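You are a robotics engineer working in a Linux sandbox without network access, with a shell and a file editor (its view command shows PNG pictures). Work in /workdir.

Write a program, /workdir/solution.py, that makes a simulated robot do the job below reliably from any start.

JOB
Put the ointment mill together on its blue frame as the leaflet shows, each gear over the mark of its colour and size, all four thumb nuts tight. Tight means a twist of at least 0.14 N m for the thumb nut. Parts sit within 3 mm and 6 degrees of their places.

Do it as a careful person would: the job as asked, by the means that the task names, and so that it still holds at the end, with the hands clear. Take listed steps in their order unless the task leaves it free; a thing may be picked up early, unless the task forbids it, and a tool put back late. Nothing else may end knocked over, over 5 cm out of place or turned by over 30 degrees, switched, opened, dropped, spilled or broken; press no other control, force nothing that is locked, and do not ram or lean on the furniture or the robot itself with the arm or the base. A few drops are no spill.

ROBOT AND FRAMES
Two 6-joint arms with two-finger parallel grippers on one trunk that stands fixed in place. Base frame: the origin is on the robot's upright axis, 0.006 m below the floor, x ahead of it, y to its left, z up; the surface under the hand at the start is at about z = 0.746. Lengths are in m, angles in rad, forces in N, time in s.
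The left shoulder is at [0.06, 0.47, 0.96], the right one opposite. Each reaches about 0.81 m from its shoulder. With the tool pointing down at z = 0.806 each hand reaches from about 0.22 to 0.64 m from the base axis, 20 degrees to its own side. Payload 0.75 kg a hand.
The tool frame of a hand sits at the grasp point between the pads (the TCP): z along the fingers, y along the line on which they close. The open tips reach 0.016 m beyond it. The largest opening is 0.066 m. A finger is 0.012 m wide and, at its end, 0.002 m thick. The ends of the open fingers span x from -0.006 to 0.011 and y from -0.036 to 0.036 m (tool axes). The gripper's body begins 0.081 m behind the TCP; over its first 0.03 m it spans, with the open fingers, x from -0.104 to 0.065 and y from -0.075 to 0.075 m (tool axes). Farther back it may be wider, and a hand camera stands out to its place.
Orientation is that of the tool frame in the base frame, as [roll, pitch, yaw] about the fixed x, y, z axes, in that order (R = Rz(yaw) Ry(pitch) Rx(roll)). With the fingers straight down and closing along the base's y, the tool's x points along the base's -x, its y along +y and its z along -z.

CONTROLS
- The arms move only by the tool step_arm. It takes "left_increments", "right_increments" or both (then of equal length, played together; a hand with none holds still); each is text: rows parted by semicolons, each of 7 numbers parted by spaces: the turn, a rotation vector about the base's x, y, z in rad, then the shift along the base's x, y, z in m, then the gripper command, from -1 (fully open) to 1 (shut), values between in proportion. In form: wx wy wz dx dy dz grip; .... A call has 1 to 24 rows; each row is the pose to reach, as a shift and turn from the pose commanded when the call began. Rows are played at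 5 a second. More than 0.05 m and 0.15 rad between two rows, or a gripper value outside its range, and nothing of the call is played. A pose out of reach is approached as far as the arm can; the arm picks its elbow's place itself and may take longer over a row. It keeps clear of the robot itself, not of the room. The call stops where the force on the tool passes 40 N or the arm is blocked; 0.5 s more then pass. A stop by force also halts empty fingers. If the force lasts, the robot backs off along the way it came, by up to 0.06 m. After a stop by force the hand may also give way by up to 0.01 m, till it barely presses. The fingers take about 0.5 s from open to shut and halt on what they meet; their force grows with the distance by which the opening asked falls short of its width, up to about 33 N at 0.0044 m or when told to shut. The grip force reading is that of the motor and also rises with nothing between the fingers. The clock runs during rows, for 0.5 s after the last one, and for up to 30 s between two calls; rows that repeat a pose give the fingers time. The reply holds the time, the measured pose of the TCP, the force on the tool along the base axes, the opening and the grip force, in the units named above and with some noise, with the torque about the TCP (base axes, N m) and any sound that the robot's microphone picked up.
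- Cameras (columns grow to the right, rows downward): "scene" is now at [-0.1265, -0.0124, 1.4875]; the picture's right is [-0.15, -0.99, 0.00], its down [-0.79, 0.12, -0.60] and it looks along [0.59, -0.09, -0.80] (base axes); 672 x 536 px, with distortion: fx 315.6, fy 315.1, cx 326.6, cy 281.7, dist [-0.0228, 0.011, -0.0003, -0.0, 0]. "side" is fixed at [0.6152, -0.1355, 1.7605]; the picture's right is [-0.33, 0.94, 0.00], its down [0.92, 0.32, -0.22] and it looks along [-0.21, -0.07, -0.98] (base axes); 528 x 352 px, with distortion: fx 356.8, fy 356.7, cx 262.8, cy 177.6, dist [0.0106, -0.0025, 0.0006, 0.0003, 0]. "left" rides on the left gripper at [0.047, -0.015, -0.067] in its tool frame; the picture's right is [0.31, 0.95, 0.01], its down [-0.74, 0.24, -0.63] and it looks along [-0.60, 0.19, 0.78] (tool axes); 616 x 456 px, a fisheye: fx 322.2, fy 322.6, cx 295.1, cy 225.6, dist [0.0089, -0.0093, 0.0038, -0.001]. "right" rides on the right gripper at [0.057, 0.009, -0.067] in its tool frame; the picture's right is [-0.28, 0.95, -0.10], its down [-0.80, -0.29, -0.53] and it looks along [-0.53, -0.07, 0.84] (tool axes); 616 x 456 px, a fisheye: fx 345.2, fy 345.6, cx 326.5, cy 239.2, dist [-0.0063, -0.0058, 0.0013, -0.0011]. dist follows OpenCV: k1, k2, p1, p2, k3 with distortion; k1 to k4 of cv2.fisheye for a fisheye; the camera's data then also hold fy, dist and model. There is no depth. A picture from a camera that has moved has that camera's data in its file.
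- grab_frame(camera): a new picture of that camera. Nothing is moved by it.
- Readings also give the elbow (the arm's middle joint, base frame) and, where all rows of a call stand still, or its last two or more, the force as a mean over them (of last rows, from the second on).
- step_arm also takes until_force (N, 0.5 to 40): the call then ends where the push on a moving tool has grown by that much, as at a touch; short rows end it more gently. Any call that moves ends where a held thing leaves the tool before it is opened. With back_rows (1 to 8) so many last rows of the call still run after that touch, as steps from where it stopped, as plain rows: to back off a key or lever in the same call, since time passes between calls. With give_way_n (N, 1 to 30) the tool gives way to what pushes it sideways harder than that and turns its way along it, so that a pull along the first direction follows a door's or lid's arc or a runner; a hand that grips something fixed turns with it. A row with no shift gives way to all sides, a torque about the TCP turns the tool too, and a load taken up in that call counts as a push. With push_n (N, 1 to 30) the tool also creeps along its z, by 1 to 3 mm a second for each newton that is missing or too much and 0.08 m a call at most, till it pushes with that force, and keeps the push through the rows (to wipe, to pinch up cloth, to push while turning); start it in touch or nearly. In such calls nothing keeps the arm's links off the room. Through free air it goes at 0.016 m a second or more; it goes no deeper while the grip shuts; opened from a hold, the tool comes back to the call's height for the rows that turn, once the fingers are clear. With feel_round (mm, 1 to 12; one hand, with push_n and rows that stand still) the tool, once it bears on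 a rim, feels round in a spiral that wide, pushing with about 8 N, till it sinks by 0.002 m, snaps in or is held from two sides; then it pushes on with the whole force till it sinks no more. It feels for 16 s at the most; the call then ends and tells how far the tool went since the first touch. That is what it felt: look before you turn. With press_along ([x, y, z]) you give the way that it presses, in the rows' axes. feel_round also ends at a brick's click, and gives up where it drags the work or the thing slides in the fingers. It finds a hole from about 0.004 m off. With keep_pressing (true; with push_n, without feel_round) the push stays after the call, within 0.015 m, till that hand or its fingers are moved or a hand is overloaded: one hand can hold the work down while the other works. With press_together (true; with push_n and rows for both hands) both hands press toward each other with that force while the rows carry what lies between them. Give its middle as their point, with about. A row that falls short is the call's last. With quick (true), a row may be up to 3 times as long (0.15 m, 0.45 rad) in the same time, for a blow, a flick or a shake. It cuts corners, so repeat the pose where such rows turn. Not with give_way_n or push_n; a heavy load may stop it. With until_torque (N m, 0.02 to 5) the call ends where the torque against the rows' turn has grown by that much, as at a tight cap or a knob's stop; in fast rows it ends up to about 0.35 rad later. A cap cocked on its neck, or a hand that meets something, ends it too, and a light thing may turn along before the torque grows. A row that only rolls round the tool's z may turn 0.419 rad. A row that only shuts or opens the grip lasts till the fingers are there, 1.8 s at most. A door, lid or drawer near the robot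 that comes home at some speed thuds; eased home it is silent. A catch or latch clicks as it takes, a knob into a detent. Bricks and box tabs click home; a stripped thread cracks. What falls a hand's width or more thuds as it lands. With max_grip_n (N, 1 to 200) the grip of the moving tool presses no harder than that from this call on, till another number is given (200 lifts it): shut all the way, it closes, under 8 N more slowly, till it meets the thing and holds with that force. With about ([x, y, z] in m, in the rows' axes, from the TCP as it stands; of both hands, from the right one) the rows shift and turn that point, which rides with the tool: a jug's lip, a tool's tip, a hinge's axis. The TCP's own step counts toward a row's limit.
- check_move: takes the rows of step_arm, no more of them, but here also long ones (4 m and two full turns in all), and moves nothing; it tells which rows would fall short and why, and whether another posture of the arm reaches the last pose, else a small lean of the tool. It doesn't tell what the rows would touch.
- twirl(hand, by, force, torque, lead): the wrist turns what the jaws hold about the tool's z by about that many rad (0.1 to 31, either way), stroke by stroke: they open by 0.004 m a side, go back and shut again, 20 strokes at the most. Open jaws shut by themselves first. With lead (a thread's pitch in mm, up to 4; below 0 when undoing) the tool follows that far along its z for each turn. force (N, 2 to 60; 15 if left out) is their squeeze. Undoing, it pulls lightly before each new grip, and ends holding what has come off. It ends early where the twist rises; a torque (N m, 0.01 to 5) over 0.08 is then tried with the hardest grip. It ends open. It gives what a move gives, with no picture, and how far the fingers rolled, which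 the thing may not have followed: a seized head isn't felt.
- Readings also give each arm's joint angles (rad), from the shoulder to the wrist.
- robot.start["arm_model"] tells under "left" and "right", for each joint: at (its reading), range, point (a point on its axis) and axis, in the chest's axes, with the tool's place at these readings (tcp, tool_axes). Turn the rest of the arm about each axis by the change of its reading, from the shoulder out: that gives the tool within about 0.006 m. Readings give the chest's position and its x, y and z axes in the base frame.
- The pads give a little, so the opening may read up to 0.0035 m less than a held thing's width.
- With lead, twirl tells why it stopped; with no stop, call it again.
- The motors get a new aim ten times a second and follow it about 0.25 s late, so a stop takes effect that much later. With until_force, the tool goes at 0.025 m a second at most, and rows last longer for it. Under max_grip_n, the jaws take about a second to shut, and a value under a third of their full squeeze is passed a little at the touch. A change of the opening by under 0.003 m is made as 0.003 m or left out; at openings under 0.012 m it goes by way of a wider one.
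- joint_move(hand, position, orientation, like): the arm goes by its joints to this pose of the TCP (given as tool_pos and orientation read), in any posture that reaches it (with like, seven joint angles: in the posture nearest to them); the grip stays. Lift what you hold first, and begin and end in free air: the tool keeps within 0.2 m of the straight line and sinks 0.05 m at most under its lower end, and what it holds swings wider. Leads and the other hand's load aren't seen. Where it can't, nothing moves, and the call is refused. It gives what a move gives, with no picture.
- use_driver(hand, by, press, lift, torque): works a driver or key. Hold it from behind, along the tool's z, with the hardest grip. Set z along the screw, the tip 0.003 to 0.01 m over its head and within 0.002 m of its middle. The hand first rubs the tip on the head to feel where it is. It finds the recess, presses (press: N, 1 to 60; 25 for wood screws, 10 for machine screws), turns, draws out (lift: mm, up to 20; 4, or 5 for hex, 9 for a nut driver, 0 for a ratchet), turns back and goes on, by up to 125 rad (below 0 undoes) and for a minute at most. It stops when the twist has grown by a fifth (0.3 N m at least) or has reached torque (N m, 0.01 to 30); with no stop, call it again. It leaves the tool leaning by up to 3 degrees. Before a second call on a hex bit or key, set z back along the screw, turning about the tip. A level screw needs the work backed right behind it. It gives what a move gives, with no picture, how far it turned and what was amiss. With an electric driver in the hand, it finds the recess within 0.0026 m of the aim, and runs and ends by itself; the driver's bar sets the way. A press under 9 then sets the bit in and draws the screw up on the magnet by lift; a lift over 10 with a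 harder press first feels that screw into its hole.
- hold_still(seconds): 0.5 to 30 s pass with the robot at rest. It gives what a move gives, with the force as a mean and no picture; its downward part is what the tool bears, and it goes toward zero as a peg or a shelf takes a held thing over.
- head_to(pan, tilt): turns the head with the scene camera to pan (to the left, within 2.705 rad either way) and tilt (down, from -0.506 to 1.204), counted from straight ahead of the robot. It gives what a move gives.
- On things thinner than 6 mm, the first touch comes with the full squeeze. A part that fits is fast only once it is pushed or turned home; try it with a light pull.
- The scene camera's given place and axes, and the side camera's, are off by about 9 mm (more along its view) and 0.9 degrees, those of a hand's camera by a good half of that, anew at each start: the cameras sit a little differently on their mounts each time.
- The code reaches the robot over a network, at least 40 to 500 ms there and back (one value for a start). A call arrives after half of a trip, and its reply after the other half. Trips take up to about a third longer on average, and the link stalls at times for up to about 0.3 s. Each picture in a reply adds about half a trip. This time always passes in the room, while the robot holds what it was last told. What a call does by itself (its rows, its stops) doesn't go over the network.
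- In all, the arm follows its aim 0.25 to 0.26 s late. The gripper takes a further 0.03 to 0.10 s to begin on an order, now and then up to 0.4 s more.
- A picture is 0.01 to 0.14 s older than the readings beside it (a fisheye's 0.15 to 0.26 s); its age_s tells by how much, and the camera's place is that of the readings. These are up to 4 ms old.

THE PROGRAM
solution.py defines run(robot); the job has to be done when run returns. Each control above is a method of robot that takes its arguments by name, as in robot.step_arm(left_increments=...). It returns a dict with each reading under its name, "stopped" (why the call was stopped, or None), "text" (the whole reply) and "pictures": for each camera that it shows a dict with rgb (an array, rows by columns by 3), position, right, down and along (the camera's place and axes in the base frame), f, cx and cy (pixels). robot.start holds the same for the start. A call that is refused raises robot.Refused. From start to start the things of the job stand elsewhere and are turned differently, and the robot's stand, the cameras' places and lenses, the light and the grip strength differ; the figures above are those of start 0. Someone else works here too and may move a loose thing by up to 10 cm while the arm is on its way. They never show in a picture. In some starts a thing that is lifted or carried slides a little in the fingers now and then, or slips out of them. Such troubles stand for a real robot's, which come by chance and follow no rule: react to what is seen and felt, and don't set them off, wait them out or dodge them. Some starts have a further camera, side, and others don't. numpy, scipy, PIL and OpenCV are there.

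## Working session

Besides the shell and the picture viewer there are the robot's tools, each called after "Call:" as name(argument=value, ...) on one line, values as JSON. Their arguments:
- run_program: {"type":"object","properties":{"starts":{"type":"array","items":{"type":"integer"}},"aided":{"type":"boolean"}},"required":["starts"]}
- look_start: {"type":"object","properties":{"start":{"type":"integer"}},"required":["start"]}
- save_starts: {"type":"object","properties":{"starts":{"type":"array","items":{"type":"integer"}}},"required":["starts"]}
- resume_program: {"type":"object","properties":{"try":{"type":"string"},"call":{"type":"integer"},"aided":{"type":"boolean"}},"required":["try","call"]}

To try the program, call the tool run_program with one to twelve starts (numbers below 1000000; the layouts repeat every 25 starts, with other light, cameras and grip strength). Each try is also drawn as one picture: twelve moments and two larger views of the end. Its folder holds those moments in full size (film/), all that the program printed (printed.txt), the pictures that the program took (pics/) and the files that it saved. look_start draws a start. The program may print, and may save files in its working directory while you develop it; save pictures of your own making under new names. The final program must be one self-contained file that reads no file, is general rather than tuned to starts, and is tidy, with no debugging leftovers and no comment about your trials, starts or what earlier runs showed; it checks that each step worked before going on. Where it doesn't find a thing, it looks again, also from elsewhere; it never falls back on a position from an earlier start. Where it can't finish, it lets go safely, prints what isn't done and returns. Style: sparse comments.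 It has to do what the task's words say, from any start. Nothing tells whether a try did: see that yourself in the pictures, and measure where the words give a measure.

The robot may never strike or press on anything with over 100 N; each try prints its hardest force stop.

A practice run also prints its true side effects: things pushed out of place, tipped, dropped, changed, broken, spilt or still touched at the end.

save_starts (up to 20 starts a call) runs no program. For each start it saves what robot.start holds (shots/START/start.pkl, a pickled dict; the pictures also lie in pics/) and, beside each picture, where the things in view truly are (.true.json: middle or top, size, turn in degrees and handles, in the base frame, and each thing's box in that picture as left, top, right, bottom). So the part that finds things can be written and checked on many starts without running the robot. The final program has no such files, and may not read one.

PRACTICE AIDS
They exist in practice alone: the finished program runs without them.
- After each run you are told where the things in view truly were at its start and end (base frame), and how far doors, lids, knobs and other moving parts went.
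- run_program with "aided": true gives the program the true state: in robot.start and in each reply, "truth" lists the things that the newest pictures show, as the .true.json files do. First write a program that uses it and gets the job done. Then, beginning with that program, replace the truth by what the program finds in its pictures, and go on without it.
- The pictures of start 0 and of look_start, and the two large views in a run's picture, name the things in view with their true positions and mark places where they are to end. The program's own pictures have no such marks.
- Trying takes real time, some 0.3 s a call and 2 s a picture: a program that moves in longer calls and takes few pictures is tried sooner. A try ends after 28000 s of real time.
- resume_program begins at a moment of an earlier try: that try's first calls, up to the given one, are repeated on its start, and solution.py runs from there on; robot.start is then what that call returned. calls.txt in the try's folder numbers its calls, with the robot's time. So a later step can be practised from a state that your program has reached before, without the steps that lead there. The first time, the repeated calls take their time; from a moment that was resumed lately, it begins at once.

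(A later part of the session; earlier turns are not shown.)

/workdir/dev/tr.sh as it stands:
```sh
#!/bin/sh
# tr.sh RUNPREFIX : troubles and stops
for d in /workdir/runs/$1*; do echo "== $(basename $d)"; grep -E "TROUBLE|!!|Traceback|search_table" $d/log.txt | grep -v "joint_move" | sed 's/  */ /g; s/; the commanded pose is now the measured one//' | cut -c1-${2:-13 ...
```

Call:
run_program(starts=[0,1,2,11,5,9,3,15], aided=true)

```text
start 0: the program ran to its end; ended at 975 s after 726 calls; force stops 11, the hardest at 45 N; side effects: om bar1 was dropped, not set down; picture: runs/023_start0/film.png
truly, at the start (base frame, m): mill frame middle [0.499, -0.168, 0.81], turned -109.0 degrees; drive roller middle [0.61, 0.077, 0.784], turned -94.0 degrees; feed roller middle [0.492, 0.092, 0.783], turned -94.0 degrees; outlet roller middle [0.55, 0.073, 0.786], turned -94.0 degrees; clamp bar middle [0.595, -0.354, 0.756], turned -94.0 degrees; gear guard middle [0.57, -0.433, 0.803], turned -94.0 degrees; clamp bar middle [0.544, -0.392, 0.756], turned -91.0 degrees; gear guard middle [0.525, -0.488, 0.803], turned 89.0 degrees; hopper middle [0.319, -0.372, 0.766], turned -107.0 degrees; outlet chute middle [0.413, -0.332, 0.78], turned -3.0 degrees; catch pot middle [0.305, -0.049, 0.761], turned -65.0 degrees; thumb nut middle [0.312, 0.009, 0.753], turned -159.0 degrees; thumb nut middle [0.425, 0.017, 0.753], turned 169.0 degrees; thumb nut middle [0.334, 0.055, 0.753], turned -168.0 degrees; thumb nut middle [0.421, 0.107, 0.753], turned -163.0 degrees; roller cradle middle [0.55, 0.08, 0.759], turned -94.0 degrees
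truly, at the end (base frame, m): mill frame middle [0.3, -0.083, 0.81], turned -90.0 degrees; drive roller middle [0.329, -0.084, 0.828], turned -90.0 degrees; feed roller middle [0.365, -0.076, 0.827], turned -90.0 degrees; outlet roller middle [0.294, -0.091, 0.83], turned -90.0 degrees; clamp bar middle [0.595, -0.354, 0.756], turned -94.0 degrees; gear guard middle [0.329, -0.166, 0.815], turned -90.0 degrees; clamp bar middle [0.251, 0.06, 0.756], turned -111.0 degrees; gear guard middle [0.33, 0.0, 0.815], turned 90.0 degrees; hopper middle [0.319, -0.372, 0.766], turned -107.0 degrees; outlet chute middle [0.253, -0.083, 0.792], turned -91.0 degrees; catch pot middle [0.217, -0.084, 0.772], turned -176.0 degrees; thumb nut middle [0.28, 0.089, 0.753], turned -158.0 degrees; thumb nut middle [0.341, 0.11, 0.753], turned 169.0 degrees; thumb nut middle [0.334, 0.055, 0.753], turned -168.0 degrees; thumb nut middle [0.38, 0.151, 0.753], turned -162.0 degrees; epidermis block middle [0.416, -0.554, 0.755], turned -43.0 degrees
Giving up: a clamp bar is not to be found.
Not done: fit the clamp bar, fit the clamp bar, fit the thumb nut, fit the thumb nut, fit the thumb nut, fit the thumb nut, fit the hopper.
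calls 726 wall 1787 cpu 137 MB 524

start 1: the program ran to its end; ended at 1542 s after 1122 calls; force stops 0; side effects: none; picture: runs/023_start1/film.png
truly, at the start (base frame, m): mill frame middle [0.504, -0.147, 0.799], turned -98.0 degrees; drive roller middle [0.674, 0.094, 0.774], turned -102.0 degrees; feed roller middle [0.563, 0.125, 0.774], turned -102.0 degrees; outlet roller middle [0.617, 0.099, 0.776], turned -102.0 degrees; clamp bar middle [0.598, -0.314, 0.747], turned -82.0 degrees; gear guard middle [0.545, -0.446, 0.793], turned -100.0 degrees; clamp bar middle [0.613, -0.38, 0.747], turned -77.0 degrees; gear guard middle [0.592, -0.518, 0.793], turned 73.0 degrees; hopper middle [0.283, -0.289, 0.757], turned -87.0 degrees; outlet chute middle [0.438, -0.338, 0.771], turned 9.0 degrees; catch pot middle [0.357, -0.072, 0.752], turned -90.0 degrees; thumb nut middle [0.392, 0.158, 0.745], turned 166.0 degrees; thumb nut middle [0.338, 0.069, 0.745], turned -143.0 degrees; thumb nut middle [0.397, 0.096, 0.745], turned 167.0 degrees; thumb nut middle [0.421, 0.04, 0.745], turned 140.0 degrees; epidermis block middle [0.372, -0.532, 0.746], turned -111.0 degrees
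truly, at the end (base frame, m): mill frame middle [0.328, -0.086, 0.799], turned -98.0 degrees; drive roller middle [0.356, -0.09, 0.817], turned -98.0 degrees; feed roller middle [0.391, -0.088, 0.816], turned -98.0 degrees; outlet roller middle [0.321, -0.094, 0.819], turned -98.0 degrees; clamp bar middle [0.348, -0.147, 0.851], turned -98.0 degrees; gear guard middle [0.344, -0.17, 0.804], turned -98.0 degrees; clamp bar middle [0.364, -0.033, 0.851], turned -98.0 degrees; gear guard middle [0.368, -0.011, 0.804], turned 82.0 degrees; hopper middle [0.373, -0.092, 0.855], turned -98.0 degrees; outlet chute middle [0.283, -0.08, 0.782], turned -99.0 degrees; catch pot middle [0.247, -0.075, 0.763], turned 110.0 degrees; thumb nut middle [0.411, -0.157, 0.86], turned -131.0 degrees; thumb nut middle [0.301, -0.024, 0.86], turned -123.0 degrees; thumb nut middle [0.284, -0.138, 0.86], turned -130.0 degrees; thumb nut middle [0.427, -0.043, 0.86], turned 116.0 degrees; epidermis block middle [0.372, -0.532, 0.746], turned -111.0 degrees
The mill is together and its four thumb nuts are tight.
calls 1122 wall 2939 cpu 167 MB 504

start 2: the program ran to its end; ended at 1919 s after 1282 calls; force stops 0; side effects: none; picture: runs/023_start2/film.png
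truly, at the start (base frame, m): mill frame middle [0.608, -0.069, 0.796], turned -88.0 degrees; drive roller middle [0.692, 0.149, 0.771], turned 91.0 degrees; feed roller middle [0.576, 0.154, 0.77], turned -89.0 degrees; outlet roller middle [0.634, 0.141, 0.772], turned -90.0 degrees; clamp bar middle [0.58, -0.22, 0.743], turned -88.0 degrees; gear guard middle [0.576, -0.305, 0.79], turned -101.0 degrees; clamp bar middle [0.508, -0.255, 0.743], turned -89.0 degrees; gear guard middle [0.669, -0.391, 0.79], turned 84.0 degrees; hopper middle [0.381, -0.259, 0.753], turned -88.0 degrees; outlet chute middle [0.383, -0.141, 0.767], turned -10.0 degrees; catch pot middle [0.477, 0.152, 0.748], turned -104.0 degrees; thumb nut middle [0.315, 0.213, 0.741], turned -168.0 degrees; thumb nut middle [0.454, 0.239, 0.741], turned 148.0 degrees; thumb nut middle [0.391, 0.127, 0.741], turned -160.0 degrees; thumb nut middle [0.512, 0.224, 0.741], turned 155.0 degrees; epidermis block middle [0.442, -0.448, 0.742], turned -94.0 degrees
truly, at the end (base frame, m): mill frame middle [0.303, -0.01, 0.796], turned -91.0 degrees; drive roller middle [0.332, -0.012, 0.814], turned -91.0 degrees; feed roller middle [0.367, -0.004, 0.813], turned -91.0 degrees; outlet roller middle [0.297, -0.017, 0.815], turned -91.0 degrees; clamp bar middle [0.333, 0.048, 0.848], turned -91.0 degrees; gear guard middle [0.331, -0.092, 0.801], turned -91.0 degrees; clamp bar middle [0.332, -0.068, 0.848], turned -91.0 degrees; gear guard middle [0.333, 0.07, 0.801], turned 89.0 degrees; hopper middle [0.35, -0.01, 0.852], turned -91.0 degrees; outlet chute middle [0.258, -0.01, 0.779], turned -91.0 degrees; catch pot middle [0.222, -0.01, 0.759], turned 103.0 degrees; thumb nut middle [0.397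, 0.046, 0.857], turned 146.0 degrees; thumb nut middle [0.396, -0.07, 0.857], turned -57.0 degrees; thumb nut middle [0.269, 0.048, 0.857], turned -180.0 degrees; thumb nut middle [0.267, -0.068, 0.857], turned 82.0 degrees; epidermis block middle [0.442, -0.448, 0.742], turned -94.0 degrees
The mill is together and its four thumb nuts are tight.
calls 1282 wall 3521 cpu 179 MB 510

start 11: the program ran to its end; ended at 1898 s after 1307 calls; force stops 8, the hardest at 48 N; side effects: none; picture: runs/023_start11/film.png
truly, at the start (base frame, m): mill frame middle [0.498, -0.108, 0.796], turned -94.0 degrees; drive roller middle [0.669, 0.134, 0.77], turned -98.0 degrees; feed roller middle [0.548, 0.157, 0.769], turned -98.0 degrees; outlet roller middle [0.607, 0.135, 0.772], turned -98.0 degrees; clamp bar middle [0.589, -0.254, 0.741], turned -102.0 degrees; gear guard middle [0.585, -0.373, 0.79], turned -87.0 degrees; clamp bar middle [0.565, -0.305, 0.741], turned -108.0 degrees; gear guard middle [0.54, -0.424, 0.79], turned 80.0 degrees; hopper middle [0.393, -0.373, 0.751], turned -81.0 degrees; outlet chute middle [0.383, -0.248, 0.766], turned -4.0 degrees; catch pot middle [0.379, 0.048, 0.746], turned -95.0 degrees; thumb nut middle [0.335, 0.128, 0.738], turned -165.0 degrees; thumb nut middle [0.396, 0.214, 0.738], turned 160.0 degrees; thumb nut middle [0.422, 0.171, 0.738], turned -169.0 degrees; thumb nut middle [0.449, 0.102, 0.738], turned 162.0 degrees; epidermis block middle [0.416, -0.494, 0.74], turned -95.0 degrees
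truly, at the end (base frame, m): mill frame middle [0.311, -0.101, 0.796], turned -90.0 degrees; drive roller middle [0.341, -0.103, 0.815], turned -90.0 degrees; feed roller middle [0.378, -0.094, 0.815], turned -90.0 degrees; outlet roller middle [0.305, -0.11, 0.817], turned -90.0 degrees; clamp bar middle [0.341, -0.04, 0.851], turned -91.0 degrees; gear guard middle [0.342, -0.187, 0.802], turned -90.0 degrees; clamp bar middle [0.341, -0.163, 0.851], turned -91.0 degrees; gear guard middle [0.342, -0.016, 0.802], turned 90.0 degrees; hopper middle [0.36, -0.101, 0.856], turned -90.0 degrees; outlet chute middle [0.262, -0.101, 0.778], turned -88.0 degrees; catch pot middle [0.225, -0.102, 0.758], turned -4.0 degrees; thumb nut middle [0.409, -0.163, 0.861], turned -64.0 degrees; thumb nut middle [0.273, -0.162, 0.861], turned 121.0 degrees; thumb nut middle [0.274, -0.04, 0.861], turned -44.0 degrees; thumb nut middle [0.41, -0.04, 0.861], turned -5.0 degrees; epidermis block middle [0.416, -0.494, 0.74], turned -95.0 degrees
The mill is together and its four thumb nuts are tight.
calls 1307 wall 3413 cpu 171 MB 494

start 5: the program ran to its end; ended at 1663 s after 1137 calls; force stops 2, the hardest at 40 N; side effects: none; picture: runs/023_start5/film.png
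truly, at the start (base frame, m): mill frame middle [0.517, -0.033, 0.812], turned -86.0 degrees; drive roller middle [0.626, 0.208, 0.787], turned -93.0 degrees; feed roller middle [0.511, 0.22, 0.786], turned -93.0 degrees; outlet roller middle [0.568, 0.204, 0.789], turned -93.0 degrees; clamp bar middle [0.578, -0.191, 0.759], turned -94.0 degrees; gear guard middle [0.6, -0.292, 0.806], turned -85.0 degrees; clamp bar middle [0.609, -0.247, 0.759], turned -91.0 degrees; gear guard middle [0.653, -0.345, 0.806], turned 89.0 degrees; hopper middle [0.391, -0.27, 0.769], turned -70.0 degrees; outlet chute middle [0.447, -0.195, 0.783], turned 16.0 degrees; catch pot middle [0.347, 0.069, 0.764], turned -73.0 degrees; thumb nut middle [0.363, 0.315, 0.757], turned 168.0 degrees; thumb nut middle [0.416, 0.285, 0.757], turned 156.0 degrees; thumb nut middle [0.323, 0.153, 0.757], turned -137.0 degrees; thumb nut middle [0.394, 0.125, 0.757], turned -160.0 degrees; epidermis block middle [0.432, -0.429, 0.759], turned -95.0 degrees
truly, at the end (base frame, m): mill frame middle [0.301, -0.012, 0.812], turned -89.0 degrees; drive roller middle [0.33, -0.012, 0.829], turned -89.0 degrees; feed roller middle [0.364, -0.004, 0.829], turned -89.0 degrees; outlet roller middle [0.296, -0.019, 0.831], turned -88.0 degrees; clamp bar middle [0.332, -0.069, 0.863], turned -89.0 degrees; gear guard middle [0.332, -0.092, 0.817], turned -89.0 degrees; clamp bar middle [0.329, 0.047, 0.863], turned -89.0 degrees; gear guard middle [0.328, 0.069, 0.817], turned 91.0 degrees; hopper middle [0.348, -0.01, 0.868], turned -89.0 degrees; outlet chute middle [0.256, -0.013, 0.795], turned -88.0 degrees; catch pot middle [0.221, -0.015, 0.776], turned -22.0 degrees; thumb nut middle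 [0.267, -0.071, 0.873], turned 43.0 degrees; thumb nut middle [0.393, 0.047, 0.873], turned -9.0 degrees; thumb nut middle [0.265, 0.045, 0.873], turned -25.0 degrees; thumb nut middle [0.395, -0.068, 0.873], turned 56.0 degrees; epidermis block middle [0.432, -0.429, 0.759], turned -95.0 degrees
The mill is together and its four thumb nuts are tight.
calls 1137 wall 3215 cpu 176 MB 513

start 9: the program ran to its end; ended at 2043 s after 1233 calls; force stops 1, the hardest at 40 N; side effects: none; picture: runs/023_start9/film.png
truly, at the start (base frame, m): mill frame middle [0.51, -0.201, 0.802], turned -103.0 degrees; drive roller middle [0.595, 0.073, 0.777], turned -99.0 degrees; feed roller middle [0.481, 0.098, 0.777], turned -99.0 degrees; outlet roller middle [0.536, 0.075, 0.779], turned -99.0 degrees; clamp bar middle [0.561, -0.341, 0.75], turned -106.0 degrees; gear guard middle [0.534, -0.451, 0.796], turned -78.0 degrees; clamp bar middle [0.569, -0.395, 0.75], turned -99.0 degrees; gear guard middle [0.559, -0.507, 0.796], turned 85.0 degrees; hopper middle [0.359, -0.446, 0.76], turned -109.0 degrees; outlet chute middle [0.342, -0.323, 0.774], turned -15.0 degrees; catch pot middle [0.391, -0.028, 0.755], turned -61.0 degrees; thumb nut middle [0.278, 0.027, 0.747], turned 180.0 degrees; thumb nut middle [0.311, 0.063, 0.747], turned -177.0 degrees; thumb nut middle [0.316, -0.017, 0.747], turned 177.0 degrees; thumb nut middle [0.459, -0.015, 0.747], turned -173.0 degrees; roller cradle middle [0.537, 0.082, 0.753], turned -99.0 degrees
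truly, at the end (base frame, m): mill frame middle [0.309, -0.113, 0.802], turned -97.0 degrees; drive roller middle [0.337, -0.118, 0.82], turned -97.0 degrees; feed roller middle [0.373, -0.116, 0.82], turned -98.0 degrees; outlet roller middle [0.302, -0.121, 0.822], turned -97.0 degrees; clamp bar middle [0.33, -0.174, 0.854], turned -97.0 degrees; gear guard middle [0.327, -0.197, 0.808], turned -97.0 degrees; clamp bar middle [0.345, -0.059, 0.854], turned -98.0 degrees; gear guard middle [0.348, -0.036, 0.808], turned 83.0 degrees; hopper middle [0.355, -0.118, 0.858], turned -98.0 degrees; outlet chute middle [0.263, -0.107, 0.785], turned -98.0 degrees; catch pot middle [0.228, -0.103, 0.766], turned 120.0 degrees; thumb nut middle [0.281, -0.051, 0.864], turned 101.0 degrees; thumb nut middle [0.409, -0.068, 0.864], turned 141.0 degrees; thumb nut middle [0.394, -0.183, 0.864], turned 24.0 degrees; thumb nut middle [0.266, -0.166, 0.864], turned 177.0 degrees; epidermis block middle [0.413, -0.579, 0.749], turned -64.0 degrees
The mill is together and its four thumb nuts are tight.
calls 1233 wall 3482 cpu 182 MB 508

start 3: the program ran to its end; ended at 2470 s after 1327 calls; force stops 1, the hardest at 40 N; side effects: none; picture: runs/023_start3/film.png
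truly, at the start (base frame, m): mill frame middle [0.58, -0.146, 0.799], turned -97.0 degrees; drive roller middle [0.693, 0.117, 0.773], turned -80.0 degrees; feed roller middle [0.575, 0.104, 0.773], turned -80.0 degrees; outlet roller middle [0.636, 0.1, 0.775], turned -80.0 degrees; clamp bar middle [0.491, -0.27, 0.745], turned -105.0 degrees; gear guard middle [0.597, -0.386, 0.792], turned -86.0 degrees; clamp bar middle [0.596, -0.325, 0.745], turned -80.0 degrees; gear guard middle [0.611, -0.467, 0.792], turned 93.0 degrees; hopper middle [0.402, -0.365, 0.755], turned -103.0 degrees; outlet chute middle [0.321, -0.236, 0.77], turned -37.0 degrees; catch pot middle [0.392, 0.035, 0.75], turned -85.0 degrees; thumb nut middle [0.377, 0.149, 0.743], turned 155.0 degrees; thumb nut middle [0.422, 0.219, 0.743], turned 155.0 degrees; thumb nut middle [0.468, 0.177, 0.743], turned 151.0 degrees; thumb nut middle [0.439, 0.103, 0.743], turned 144.0 degrees
truly, at the end (base frame, m): mill frame middle [0.305, -0.032, 0.799], turned -93.0 degrees; drive roller middle [0.335, -0.035, 0.817], turned -93.0 degrees; feed roller middle [0.37, -0.028, 0.816], turned -93.0 degrees; outlet roller middle [0.299, -0.04, 0.819], turned -93.0 degrees; clamp bar middle [0.332, -0.092, 0.851], turned -93.0 degrees; gear guard middle [0.331, -0.116, 0.804], turned -93.0 degrees; clamp bar middle [0.338, 0.026, 0.851], turned -93.0 degrees; gear guard middle [0.339, 0.049, 0.804], turned 87.0 degrees; hopper middle [0.352, -0.033, 0.856], turned -93.0 degrees; outlet chute middle [0.259, -0.03, 0.781], turned -93.0 degrees; catch pot middle [0.223, -0.029, 0.762], turned 146.0 degrees; thumb nut middle [0.403, 0.022, 0.861], turned -124.0 degrees; thumb nut middle [0.272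, 0.028, 0.861], turned -112.0 degrees; thumb nut middle [0.397, -0.096, 0.861], turned 121.0 degrees; thumb nut middle [0.266, -0.089, 0.861], turned -46.0 degrees; epidermis block middle [0.384, -0.495, 0.744], turned -90.0 degrees
The mill is together and its four thumb nuts are tight.
calls 1327 wall 3998 cpu 178 MB 466

start 15: the program ran to its end; ended at 1603 s after 1082 calls; force stops 0; side effects: none; picture: runs/023_start15/film.png
truly, at the start (base frame, m): mill frame middle [0.533, -0.119, 0.806], turned -88.0 degrees; drive roller middle [0.617, 0.134, 0.779], turned -83.0 degrees; feed roller middle [0.496, 0.126, 0.779], turned -83.0 degrees; outlet roller middle [0.558, 0.119, 0.781], turned -83.0 degrees; clamp bar middle [0.557, -0.246, 0.751], turned -91.0 degrees; gear guard middle [0.53, -0.378, 0.8], turned -71.0 degrees; clamp bar middle [0.586, -0.295, 0.751], turned -89.0 degrees; gear guard middle [0.629, -0.436, 0.8], turned 84.0 degrees; hopper middle [0.378, -0.344, 0.761], turned -41.0 degrees; outlet chute middle [0.284, -0.132, 0.776], turned -31.0 degrees; catch pot middle [0.358, 0.087, 0.756], turned -119.0 degrees; thumb nut middle [0.275, 0.095, 0.748], turned -155.0 degrees; thumb nut middle [0.328, 0.224, 0.748], turned -179.0 degrees; thumb nut middle [0.26, 0.051, 0.748], turned 172.0 degrees; thumb nut middle [0.427, 0.151, 0.748], turned -134.0 degrees; roller cradle middle [0.557, 0.127, 0.754], turned -83.0 degrees
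truly, at the end (base frame, m): mill frame middle [0.309, -0.094, 0.806], turned -90.0 degrees; drive roller middle [0.339, -0.094, 0.825], turned -90.0 degrees; feed roller middle [0.376, -0.086, 0.824], turned -90.0 degrees; outlet roller middle [0.304, -0.102, 0.826], turned -90.0 degrees; clamp bar middle [0.341, -0.032, 0.86], turned -90.0 degrees; gear guard middle [0.34, -0.179, 0.811], turned -90.0 degrees; clamp bar middle [0.34, -0.154, 0.86], turned -90.0 degrees; gear guard middle [0.34, -0.009, 0.811], turned 90.0 degrees; hopper middle [0.359, -0.093, 0.865], turned 90.0 degrees; outlet chute middle [0.262, -0.093, 0.788], turned -90.0 degrees; catch pot middle [0.225, -0.094, 0.768], turned 110.0 degrees; thumb nut middle [0.407, -0.155, 0.87], turned 14.0 degrees; thumb nut middle [0.272, -0.154, 0.87], turned 130.0 degrees; thumb nut middle [0.272, -0.033, 0.87], turned 1.0 degrees; thumb nut middle [0.407, -0.033, 0.87], turned -47.0 degrees; epidermis block middle [0.39, -0.494, 0.749], turned -144.0 degrees
The mill is together and its four thumb nuts are tight.
calls 1082 wall 3039 cpu 168 MB 518
```

```bash
cd /workdir && cp -r src tmp/src_023 2>/dev/null; dev/tr.sh 023 | cut -c1-200 | head -80; wc -l src/*; ls
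```

```text
== 023_start0
 58 99 search_table
 524 706 !! step_arm stopped in row 4 (right hand): the held thing left the tool
 524 706 TROUBLE pick the chute is not where it was
 526 709 search_table .
 701 938 !! step_arm stopped in row 5 (left hand): the force on the tool passed its limit at 40 N (the readings are from after the
 703 941 !! step_arm stopped in row 5 (left hand): the force on the tool passed its limit at 40 N (the readings are from after the
 703 941 TROUBLE travel the left arm doesn't get through
 707 946 !! step_arm stopped in row 4 (left hand): the force on the tool passed its limit at 43 N (the readings are from after the
 709 948 !! step_arm stopped in row 4 (left hand): the force on the tool passed its limit at 40 N (the readings are from after the
 709 948 TROUBLE travel the left arm doesn't get through
 714 956 search_table .
 715 957 !! step_arm stopped in row 3 (right hand): the force on the tool passed its limit at 40 N (the readings are from after th
 716 959 !! step_arm stopped in row 4 (right hand): the force on the tool passed its limit at 40 N (the readings are from after th
 717 960 !! step_arm stopped in row 5 (right hand): the force on the tool passed its limit at 40 N (the readings are from after th
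== 023_start1
 59 100 search_table
 84 166 TROUBLE sight the pot is not where it was
 84 166 search_table .
== 023_start11
 58 104 search_table
 175 303 !! step_arm stopped in row 2 (left hand): the force on the tool passed its limit at 40 N (the readings are from after the
 644 918 !! step_arm stopped in row 5 (left hand): the force on the tool passed its limit at 40 N (the readings are from after the
 645 920 !! step_arm stopped in row 9 (left hand): the force on the tool passed its limit at 40 N (the readings are from after the
 645 920 TROUBLE travel the left arm doesn't get through
 646 922 !! step_arm stopped in row 4 (left hand): the force on the tool passed its limit at 40 N (the readings are from after the
 647 924 !! step_arm stopped in row 5 (left hand): the force on the tool passed its limit at 40 N (the readings are from after the
 648 926 !! step_arm stopped in row 7 (left hand): the force on the tool passed its limit at 40 N (the readings are from after the
 649 928 !! step_arm stopped in row 7 (left hand): the force on the tool passed its limit at 40 N (the readings are from after the
 649 928 TROUBLE travel the left arm doesn't get through
 653 933 !! step_arm heard: thud
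 654 934 search_table .
 655 936 !! step_arm stopped in row 5 (right hand): the force on the tool passed its limit at 48 N (the readings are from after th
== 023_start15
 58 102 search_table
== 023_start2
 58 103 search_table
== 023_start3
 58 128 search_table
 96 216 TROUBLE sight the thumb nut is not where it was
 96 216 search_table .
 257 502 !! step_arm stopped in row 6 (left hand): the force on the tool passed its limit at 40 N (the readings are from after the
== 023_start5
 58 103 search_table
 125 223 !! step_arm stopped in row 6 (right hand): the force on the tool passed its limit at 40 N (the readings are from after th
 691 969 !! step_arm stopped in row 2 (left hand): the force on the tool passed its limit at 40 N (the readings are from after the
== 023_start9
 59 118 search_table
 295 534 !! step_arm stopped in row 4 (left hand): the force on the tool passed its limit at 40 N (the readings are from after the
 530 900 TROUBLE sight the chute is not where it was
 530 900 search_table .
   110 src/a_geom.py
   157 src/b_shape.py
   226 src/c_models.py
   159 src/d_belief.py
   158 src/e_view.py
   157 src/f_fit.py
   305 src/g_arm.py
   147 src/h_world.py
   279 src/i_plan.py
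   168 src/j_work.py
   204 src/k_hand.py
   208 src/l_job.py
  2278 total
__pycache__
dev
old
pics
runs
shots
solution.py
src
start0
tmp
```

```bash
cd /workdir && cat src/g_arm.py
```

```text
# ---------------------------------------------------------------- the arms

UPPER_ARM, FOREARM, WRIST = 0.3059, 0.3, 0.2
JOINTS = ((EZ, 0), (EY, UPPER_ARM), (EY, FOREARM), (EZ, 0), (EY, WRIST), (EZ, 0))
LOWEST = np.array([-2.0, -0.9, 0.16, -2.2, 0.1, -2.95])
HIGHEST = np.array([2.0, 1.405, 2.6, 2.2, 2.14, 2.95])
STIFFNESS, DRAG = 220, 7.5
DOWN = np.diag([-1.0, 1.0, -1.0])
WIDEST = 0.066
PLAY = np.array([2, 13, 4, 2, 1.5, 2]) / 1000
RISING, RISING_LOADED = np.array([[0, -33, -12, 0, 0, 0], [0, -1.3, -0.8, 0, 0, 0]]) / 1000
SCATTER = np.array([1, 2, 4.5, 2.2, 3.5, 2.5]) / 1000
CARE = np.array([1, 1, 0.5, 0.04, 0.04, 0.06])
JOINT_SETS = np.array(list(itertools.product((0, 1), repeat=6)))


def links(shoulder, q):
    """The pose at the end of each link."""
    poses = [pose(shoulder)]
    for (axis, length), angle in zip(JOINTS, q):
        R = rot(axis * angle)
        poses.append(poses[-1] @ pose(R[:, 2] * length, R))
    return poses


def joints_for(shoulder, T, least_bend=0.0):
    """The joint angles for a pose, or for the nearest one at that height where the arm is too short."""
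    wrist = T[:3, 3] - WRIST * T[:3, 2] - shoulder
    longest = UPPER_ARM ** 2 + FOREARM ** 2 + 2 * UPPER_ARM * FOREARM * np.cos(least_bend)
    wrist[:2] = capped(wrist[:2], np.sqrt(max(longest - wrist[2] ** 2, 1e-4)))
    elbow = np.arccos(np.clip((wrist @ wrist - UPPER_ARM ** 2 - FOREARM ** 2) / (2 * UPPER_ARM * FOREARM), -1, 1))
    azimuth = np.arctan2(wrist[1], wrist[0])
    lift = np.arctan2(np.hypot(*wrist[:2]), wrist[2])
    lift -= np.arctan2(FOREARM * np.sin(elbow), UPPER_ARM + FOREARM * np.cos(elbow))
    M = (rot(EZ * azimuth) @ rot(EY * (lift + elbow))).T @ T[:3, :3]
    return np.array([azimuth, lift, elbow, np.arctan2(M[1, 2], M[0, 2]), np.arccos(np.clip(M[2, 2], -1, 1)),
                     np.arctan2(M[2, 1], -M[2, 0])])


def flipped(q):
    """The other posture of the wrist for the same pose."""
    return np.r_[q[:3], wrap(q[3] + np.pi), -q[4], wrap(q[5] + np.pi)]


class Posture:
    """Where the tool truly is at given joint readings, by the arm's estimated errors."""

    SPREAD = np.r_[[0.012] * 3, [0.04] * 3, [0.008] * 2, [0.005] * 2, [4 * MM] * 3, [0.002] * 2]

    def __init__(self, arm, q):
        self.arm, self.q = arm, q

    @staticmethod
    def bending(q):
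        """How the joints' zero errors and their sag under gravity enter the angles."""
        load = np.zeros((6, 4))
        level, upright = np.sin(q[1] + q[2]), np.cos(q[1] + q[2])
        load[1, 0] = 0.6 * np.sin(q[1]) + 0.4 * level - 0.8
        load[2, 1] = level - 0.9
        load[3, 2] = level * np.sin(q[3]) * np.sin(q[4])
        load[4, 3] = level * np.cos(q[3]) * np.cos(q[4]) + upright * np.sin(q[4])
        return np.c_[np.eye(6), load]

    def links(self):
        return links(self.arm.shoulder, self.q + self.bending(self.q) @ self.arm.errors.value[:10])

    @property
    def T(self):
        return self.arm.footing() @ self.links()[-1]

    def joint_twists(self):
        return np.array([twist_matrix(T)[:, 3:] @ axis for T, (axis, _) in zip(self.links(), JOINTS)]).T

    def twists(self):
        footing = twist_matrix(pose(self.arm.shoulder))[:, :5]
        return [(self.arm.errors, np.c_[self.joint_twists() @ self.bending(self.q), footing])]

    def slack(self):
        """How far the hand may still be from that, in its own axes."""
        joints = np.linalg.solve(twist_matrix(self.T), self.joint_twists()) * np.repeat([0.001, 0.002], 3)
        return np.c_[joints, np.diag(np.repeat([0.2 * MM, 0.0005], 3))]


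class Arm:
    """One arm: its readings, its estimated errors and its moves."""

    def __init__(self, rig, name):
        self.rig, self.name = rig, name
        self.side = 1 if name == "left" else -1
        self.shoulder = np.array([0.06, 0.47 * self.side, 0.96])
        self.parking = pose((0.33, 0.45 * self.side, 1.06), DOWN)
        self.errors = Numbers(np.zeros(len(Posture.SPREAD)))
        self.hand, self.q = Node(None, np.eye(4)), np.zeros(6)
        self.grip, self.width, self.load, self.other, self.view = WIDEST, 0.0, None, None, None
        self.read(rig.robot.start)
        self.aim, self.adrift, self.bias, self.taken_up = self.q, True, np.zeros(6), np.zeros(6)
        self.mount = Offset(inv(self.hand.T) @ camera_pose(rig.picture(name, rig.robot.start)))
        rig.belief.start(self.errors, Posture.SPREAD)
        rig.belief.start(self.mount, [4 * MM] * 3 + [0.4 * DEG] * 3)

    def read(self, reply):
        def value(key):
            return np.array(reply[f"{self.name}_{key}"], float)

        R = Rotation.from_euler("xyz", value("orientation")).as_matrix()
        q = joints_for(self.shoulder, pose(value("tool_pos"), R))
        self.opening, self.angles = float(value("opening")), value("joint angles")
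        self.force, self.twist = value("wrist_force"), value("ft_torque")[2]
        q = flipped(q) if self.angles[5] < 0 else q
        if norm(q - self.q) > 1e-4:
            keep, self.q = np.exp(-2 * norm(q - self.q)), q
            self.hand.parent = Posture(self, q)
            slack = self.hand.parent.slack() * (2 if self.load else 1)
            self.hand.offset = self.rig.belief.pass_on(self.hand.offset, keep, slack)

    def bodies(self):
        """The fingers, the palm and the forearm as they stand now."""
        hand = Node(self.hand.parent, self.hand.offset)
        return [*(Body("finger", FINGERS[side], hand, pose(EY * side * self.opening / 2)) for side in (-1, 1)),
                Body("palm", PALM, hand, np.eye(4)), Body("forearm", LINK, None, links(self.shoulder, self.q)[3])]

    def footing(self):
        errors = self.errors.value
        return shifted(turned(np.eye(4), np.r_[errors[13:], 0], self.shoulder), errors[10:13])

    def pose_at(self, q):
        return Posture(self, q).T @ self.hand.offset.value

    @property
    def aimed(self):
        return self.pose_at(self.aim)

    def solve(self, T, bend=LOWEST[2]):
        errors = self.errors.value[:10]
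        true = joints_for(self.shoulder, inv(self.footing()) @ T @ inv(self.hand.offset.value), bend + errors[2])
        return true - Posture.bending(true - Posture.bending(true) @ errors) @ errors

    def give(self, T):
        """How far a newton moves the hand up or down at this pose."""
        return norm(T[:2, 3] - self.shoulder[:2]) ** 2 / STIFFNESS

    def sag(self, T):
        """How far the rising hand trails its aim."""
        return (DRAG + (self.load.kind.weight if self.load else 0)) * self.give(T) + 2 * MM

    @staticmethod
    def room(q):
        """How far the joints are from their limits."""
        return min((q - LOWEST).min(), (HIGHEST - q).min())

    def rows(self, postures):
        """The text for step_arm that leads through these joint postures."""
        start, turn, rows = links(self.shoulder, self.aim)[-1], np.zeros(3), []
        for q in postures:
            step = gap(links(self.shoulder, q)[-1], start)
            turn = min(step[3:], step[3:] - 2 * np.pi * unit(step[3:]), key=lambda vector: norm(vector - turn))
            rows.append(" ".join(f"{x:.5f}" for x in np.r_[turn, step[:3], 1 - 2 * self.grip / WIDEST]))
        return ";".join(rows)

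    def moved(self, postures, stopped):
        """Each joint trails its aim by a bias, and by as much of its play as the move has taken up."""
        for q in postures:
            self.aim, self.taken_up = q, np.clip(self.taken_up + q - self.aim, -PLAY, PLAY)
        if stopped:
            self.aim, self.adrift = self.q, True
        else:
            self.bias = self.aim - self.q - self.taken_up

    def follow(self, waypoints, pace=0.04):
        """Goes through the postures at `pace` metres a row; false where the move was stopped."""
        postures, shares = [self.aim], np.linspace(0, 1, 13)
        for q in np.clip(waypoints, LOWEST - 0.02, HIGHEST + 0.02):
            way = postures[-1] + shares[:, None] * (q - postures[-1])
            poses = [links(self.shoulder, between)[-1] for between in way]
            steps = np.array([gap(B, A) for A, B in zip(poses, poses[1:])])
            # A nearly straight elbow has to go slowly, or its friction reads as a blow.
            elbow = abs(np.diff(way[:, 1:3], axis=0)).sum(1) / (4 * pace * np.maximum(way[1:, 2], 0.55) ** 3)
            rows = np.max([norm(steps[:, :3]) / pace, norm(steps[:, 3:]) / 0.135, elbow + 1e-9], 0).cumsum()
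            chosen = np.interp(np.linspace(0, rows[-1], int(rows[-1]) + 2)[1:], np.r_[0, rows], shares)
            postures += [way[0] + share * (q - way[0]) for share in chosen]
        return all(self.rig.play({self: postures[i:i + 24]}) for i in range(1, len(postures), 24))

    def roll(self, angle):
        """Turns the last joint alone, to this angle."""
        angles = np.linspace(self.aim[5], angle, int(abs(angle - self.aim[5]) / 0.405) + 2)[1:]
        if not self.rig.play({self: [np.r_[self.aim[:5], a] for a in angles]}):
            raise Trouble(f"the {self.name} hand was stopped while it turned")

    def anchor(self):
        """At first, and after a stop, the commanded pose is known only roughly; a move by the joints sets it anew."""
        T, before = links(self.shoulder, self.aim)[-1], self.q
        with contextlib.suppress(Trouble):
            self.rig.call("joint_move", hand=self.name, position=T[:3, 3].tolist(), like=self.angles.tolist(),
                          orientation=Rotation.from_matrix(T[:3, :3]).as_euler("xyz").tolist())
            self.adrift, self.taken_up = False, np.clip(self.taken_up + 3 * (self.q - before), -PLAY, PLAY)
            self.moved([], False)

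    def way(self, shift, turn=(0, 0, 0), about=None, pace=0.012):
        """Postures that move the aim along a straight line."""
        start = self.aimed
        end = shifted(turned(start, turn, start[:3, 3] if about is None else about), shift)
        return [self.solve(T) for T in line(start, end, pace)]

    def glide(self, shift, pace=0.01):
        return self.follow(self.way(shift, pace=pace))

    def rise(self, shift):
        """A straight move upward, aimed ahead by as much as the rising joints trail."""
        trail = RISING + RISING_LOADED * (self.load.kind.weight if self.load else 0)
        return self.follow([self.solve(T) + trail for T in line(self.hand.T, shifted(self.hand.T, shift), 0.009)], 0.012)

    def steer(self, step, about):
        """A small move. Each joint that turns adds scatter, so only those turn that are worth it."""
        slopes = CARE[:, None] * np.linalg.solve(twist_matrix(pose(about)), self.hand.parent.joint_twists())
        wanted = slopes @ (self.solve(shifted(turned(self.hand.T, step[3:], about), step[:3])) - self.q)
        changes = np.linalg.pinv(slopes * JOINT_SETS[:, None]) @ wanted * JOINT_SETS
        costs = norm(changes @ slopes.T - wanted) ** 2 + JOINT_SETS @ (0.55 * SCATTER * norm(slopes.T)) ** 2
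        change = changes[np.argmin(costs + 1e-4 * norm(changes) ** 2)]
        goal, bias, taken_up = self.q + change, self.bias, np.sign(change) * PLAY
        free = self.follow([self.q + bias + 0.7 * taken_up, goal + bias + taken_up], 0.02)
        if free:
            self.bias, self.taken_up = bias + 0.4 * (goal - self.q), taken_up
        return free

    def settle(self, rider, target, within, tries=7):
        """Steers a pose that rides on the hand to the target."""
        bias = self.bias
        for _ in range(tries):
            error = gap(target, rider.T)
            if (norm(error[:2]) < within and abs(error[2]) < within + 0.9 * MM
                    and norm(error[3:5]) < within / 0.06 + 0.012 and abs(error[5]) < within / 0.06):
                return True
            if not self.steer(error, rider.T[:3, 3]) or abs(self.bias - bias)[[0, 1, 2, 4]].max() > 0.04:
                self.bias = bias
                raise Trouble(f"the {self.name} hand can't get to its place")
        return False

    def ease(self):
        """In free air the aim can lie no farther from the readings than friction allows."""
        step = gap(self.aimed, self.hand.T)
        if norm(step[:2]) > 0.02 or not -0.01 < step[2] < self.sag(self.hand.T) + 0.016 or norm(step[3:]) > 0.09:
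            self.aim, self.adrift = self.solve(shifted(self.hand.T, EZ * 6 * MM)), True
            return False
        return True

    def relax(self):
        self.steer(np.zeros(6), self.hand.T[:3, 3])

        self.grip = opening
        self.rig.play({self: [self.aim] * 2})

    @property
    def holding(self):
        return self.grip == 0 and max(self.width - 8 * MM, 0.25 * self.width) < self.opening < self.width + 5 * MM


class Rig:
    """The robot's controls and cameras."""

    def __init__(self, robot, belief):
        self.robot, self.belief, self.head, self.still = robot, belief, None, True
        self.arms, self.stand = [Arm(self, name) for name in HANDS], Body("stand", STAND, None, np.eye(4))
        self.arms[0].other, self.arms[1].other = self.arms[::-1]

    def call(self, control, **arguments):
        try:
            reply = getattr(self.robot, control)(**arguments)
        except self.robot.Refused as refusal:
            raise Trouble(f"{control} was refused: {refusal}") from refusal
        self.still = control == "hold_still"
        for arm in self.arms:
            arm.read(reply)
        return reply

    def play(self, moves):
        """One call of step_arm through some postures for each arm; false where it was stopped."""
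        stopped = self.call("step_arm", **{f"{arm.name}_increments": arm.rows(way) for arm, way in moves.items()})["stopped"]
        for arm, way in moves.items():
            arm.moved(way, stopped)
        return not stopped

    def picture(self, camera, reply=None):
        if reply is None or camera not in reply["pictures"]:
            if not self.still:
                self.call("hold_still", seconds=0.5)
            reply = self.robot.grab_frame(camera=camera)
        return reply["pictures"][camera]

    def look(self, arm):
        picture = self.picture(arm.name)
        fingers = arm.bodies()[:2]
        arm.view = View(picture, Node(fingers[0].parent, arm.mount), fingers + arm.other.bodies() + [self.stand])
        return arm.view

    def turn_head(self, pan, tilt):
        self.call("head_to", pan=pan, tilt=tilt)
        self.head = None

    def overview(self):
        picture = self.picture("scene")
        self.head = self.head or Node(None, camera_pose(picture))
        return View(picture, self.head, [body for arm in self.arms for body in arm.bodies()] + [self.stand])
```

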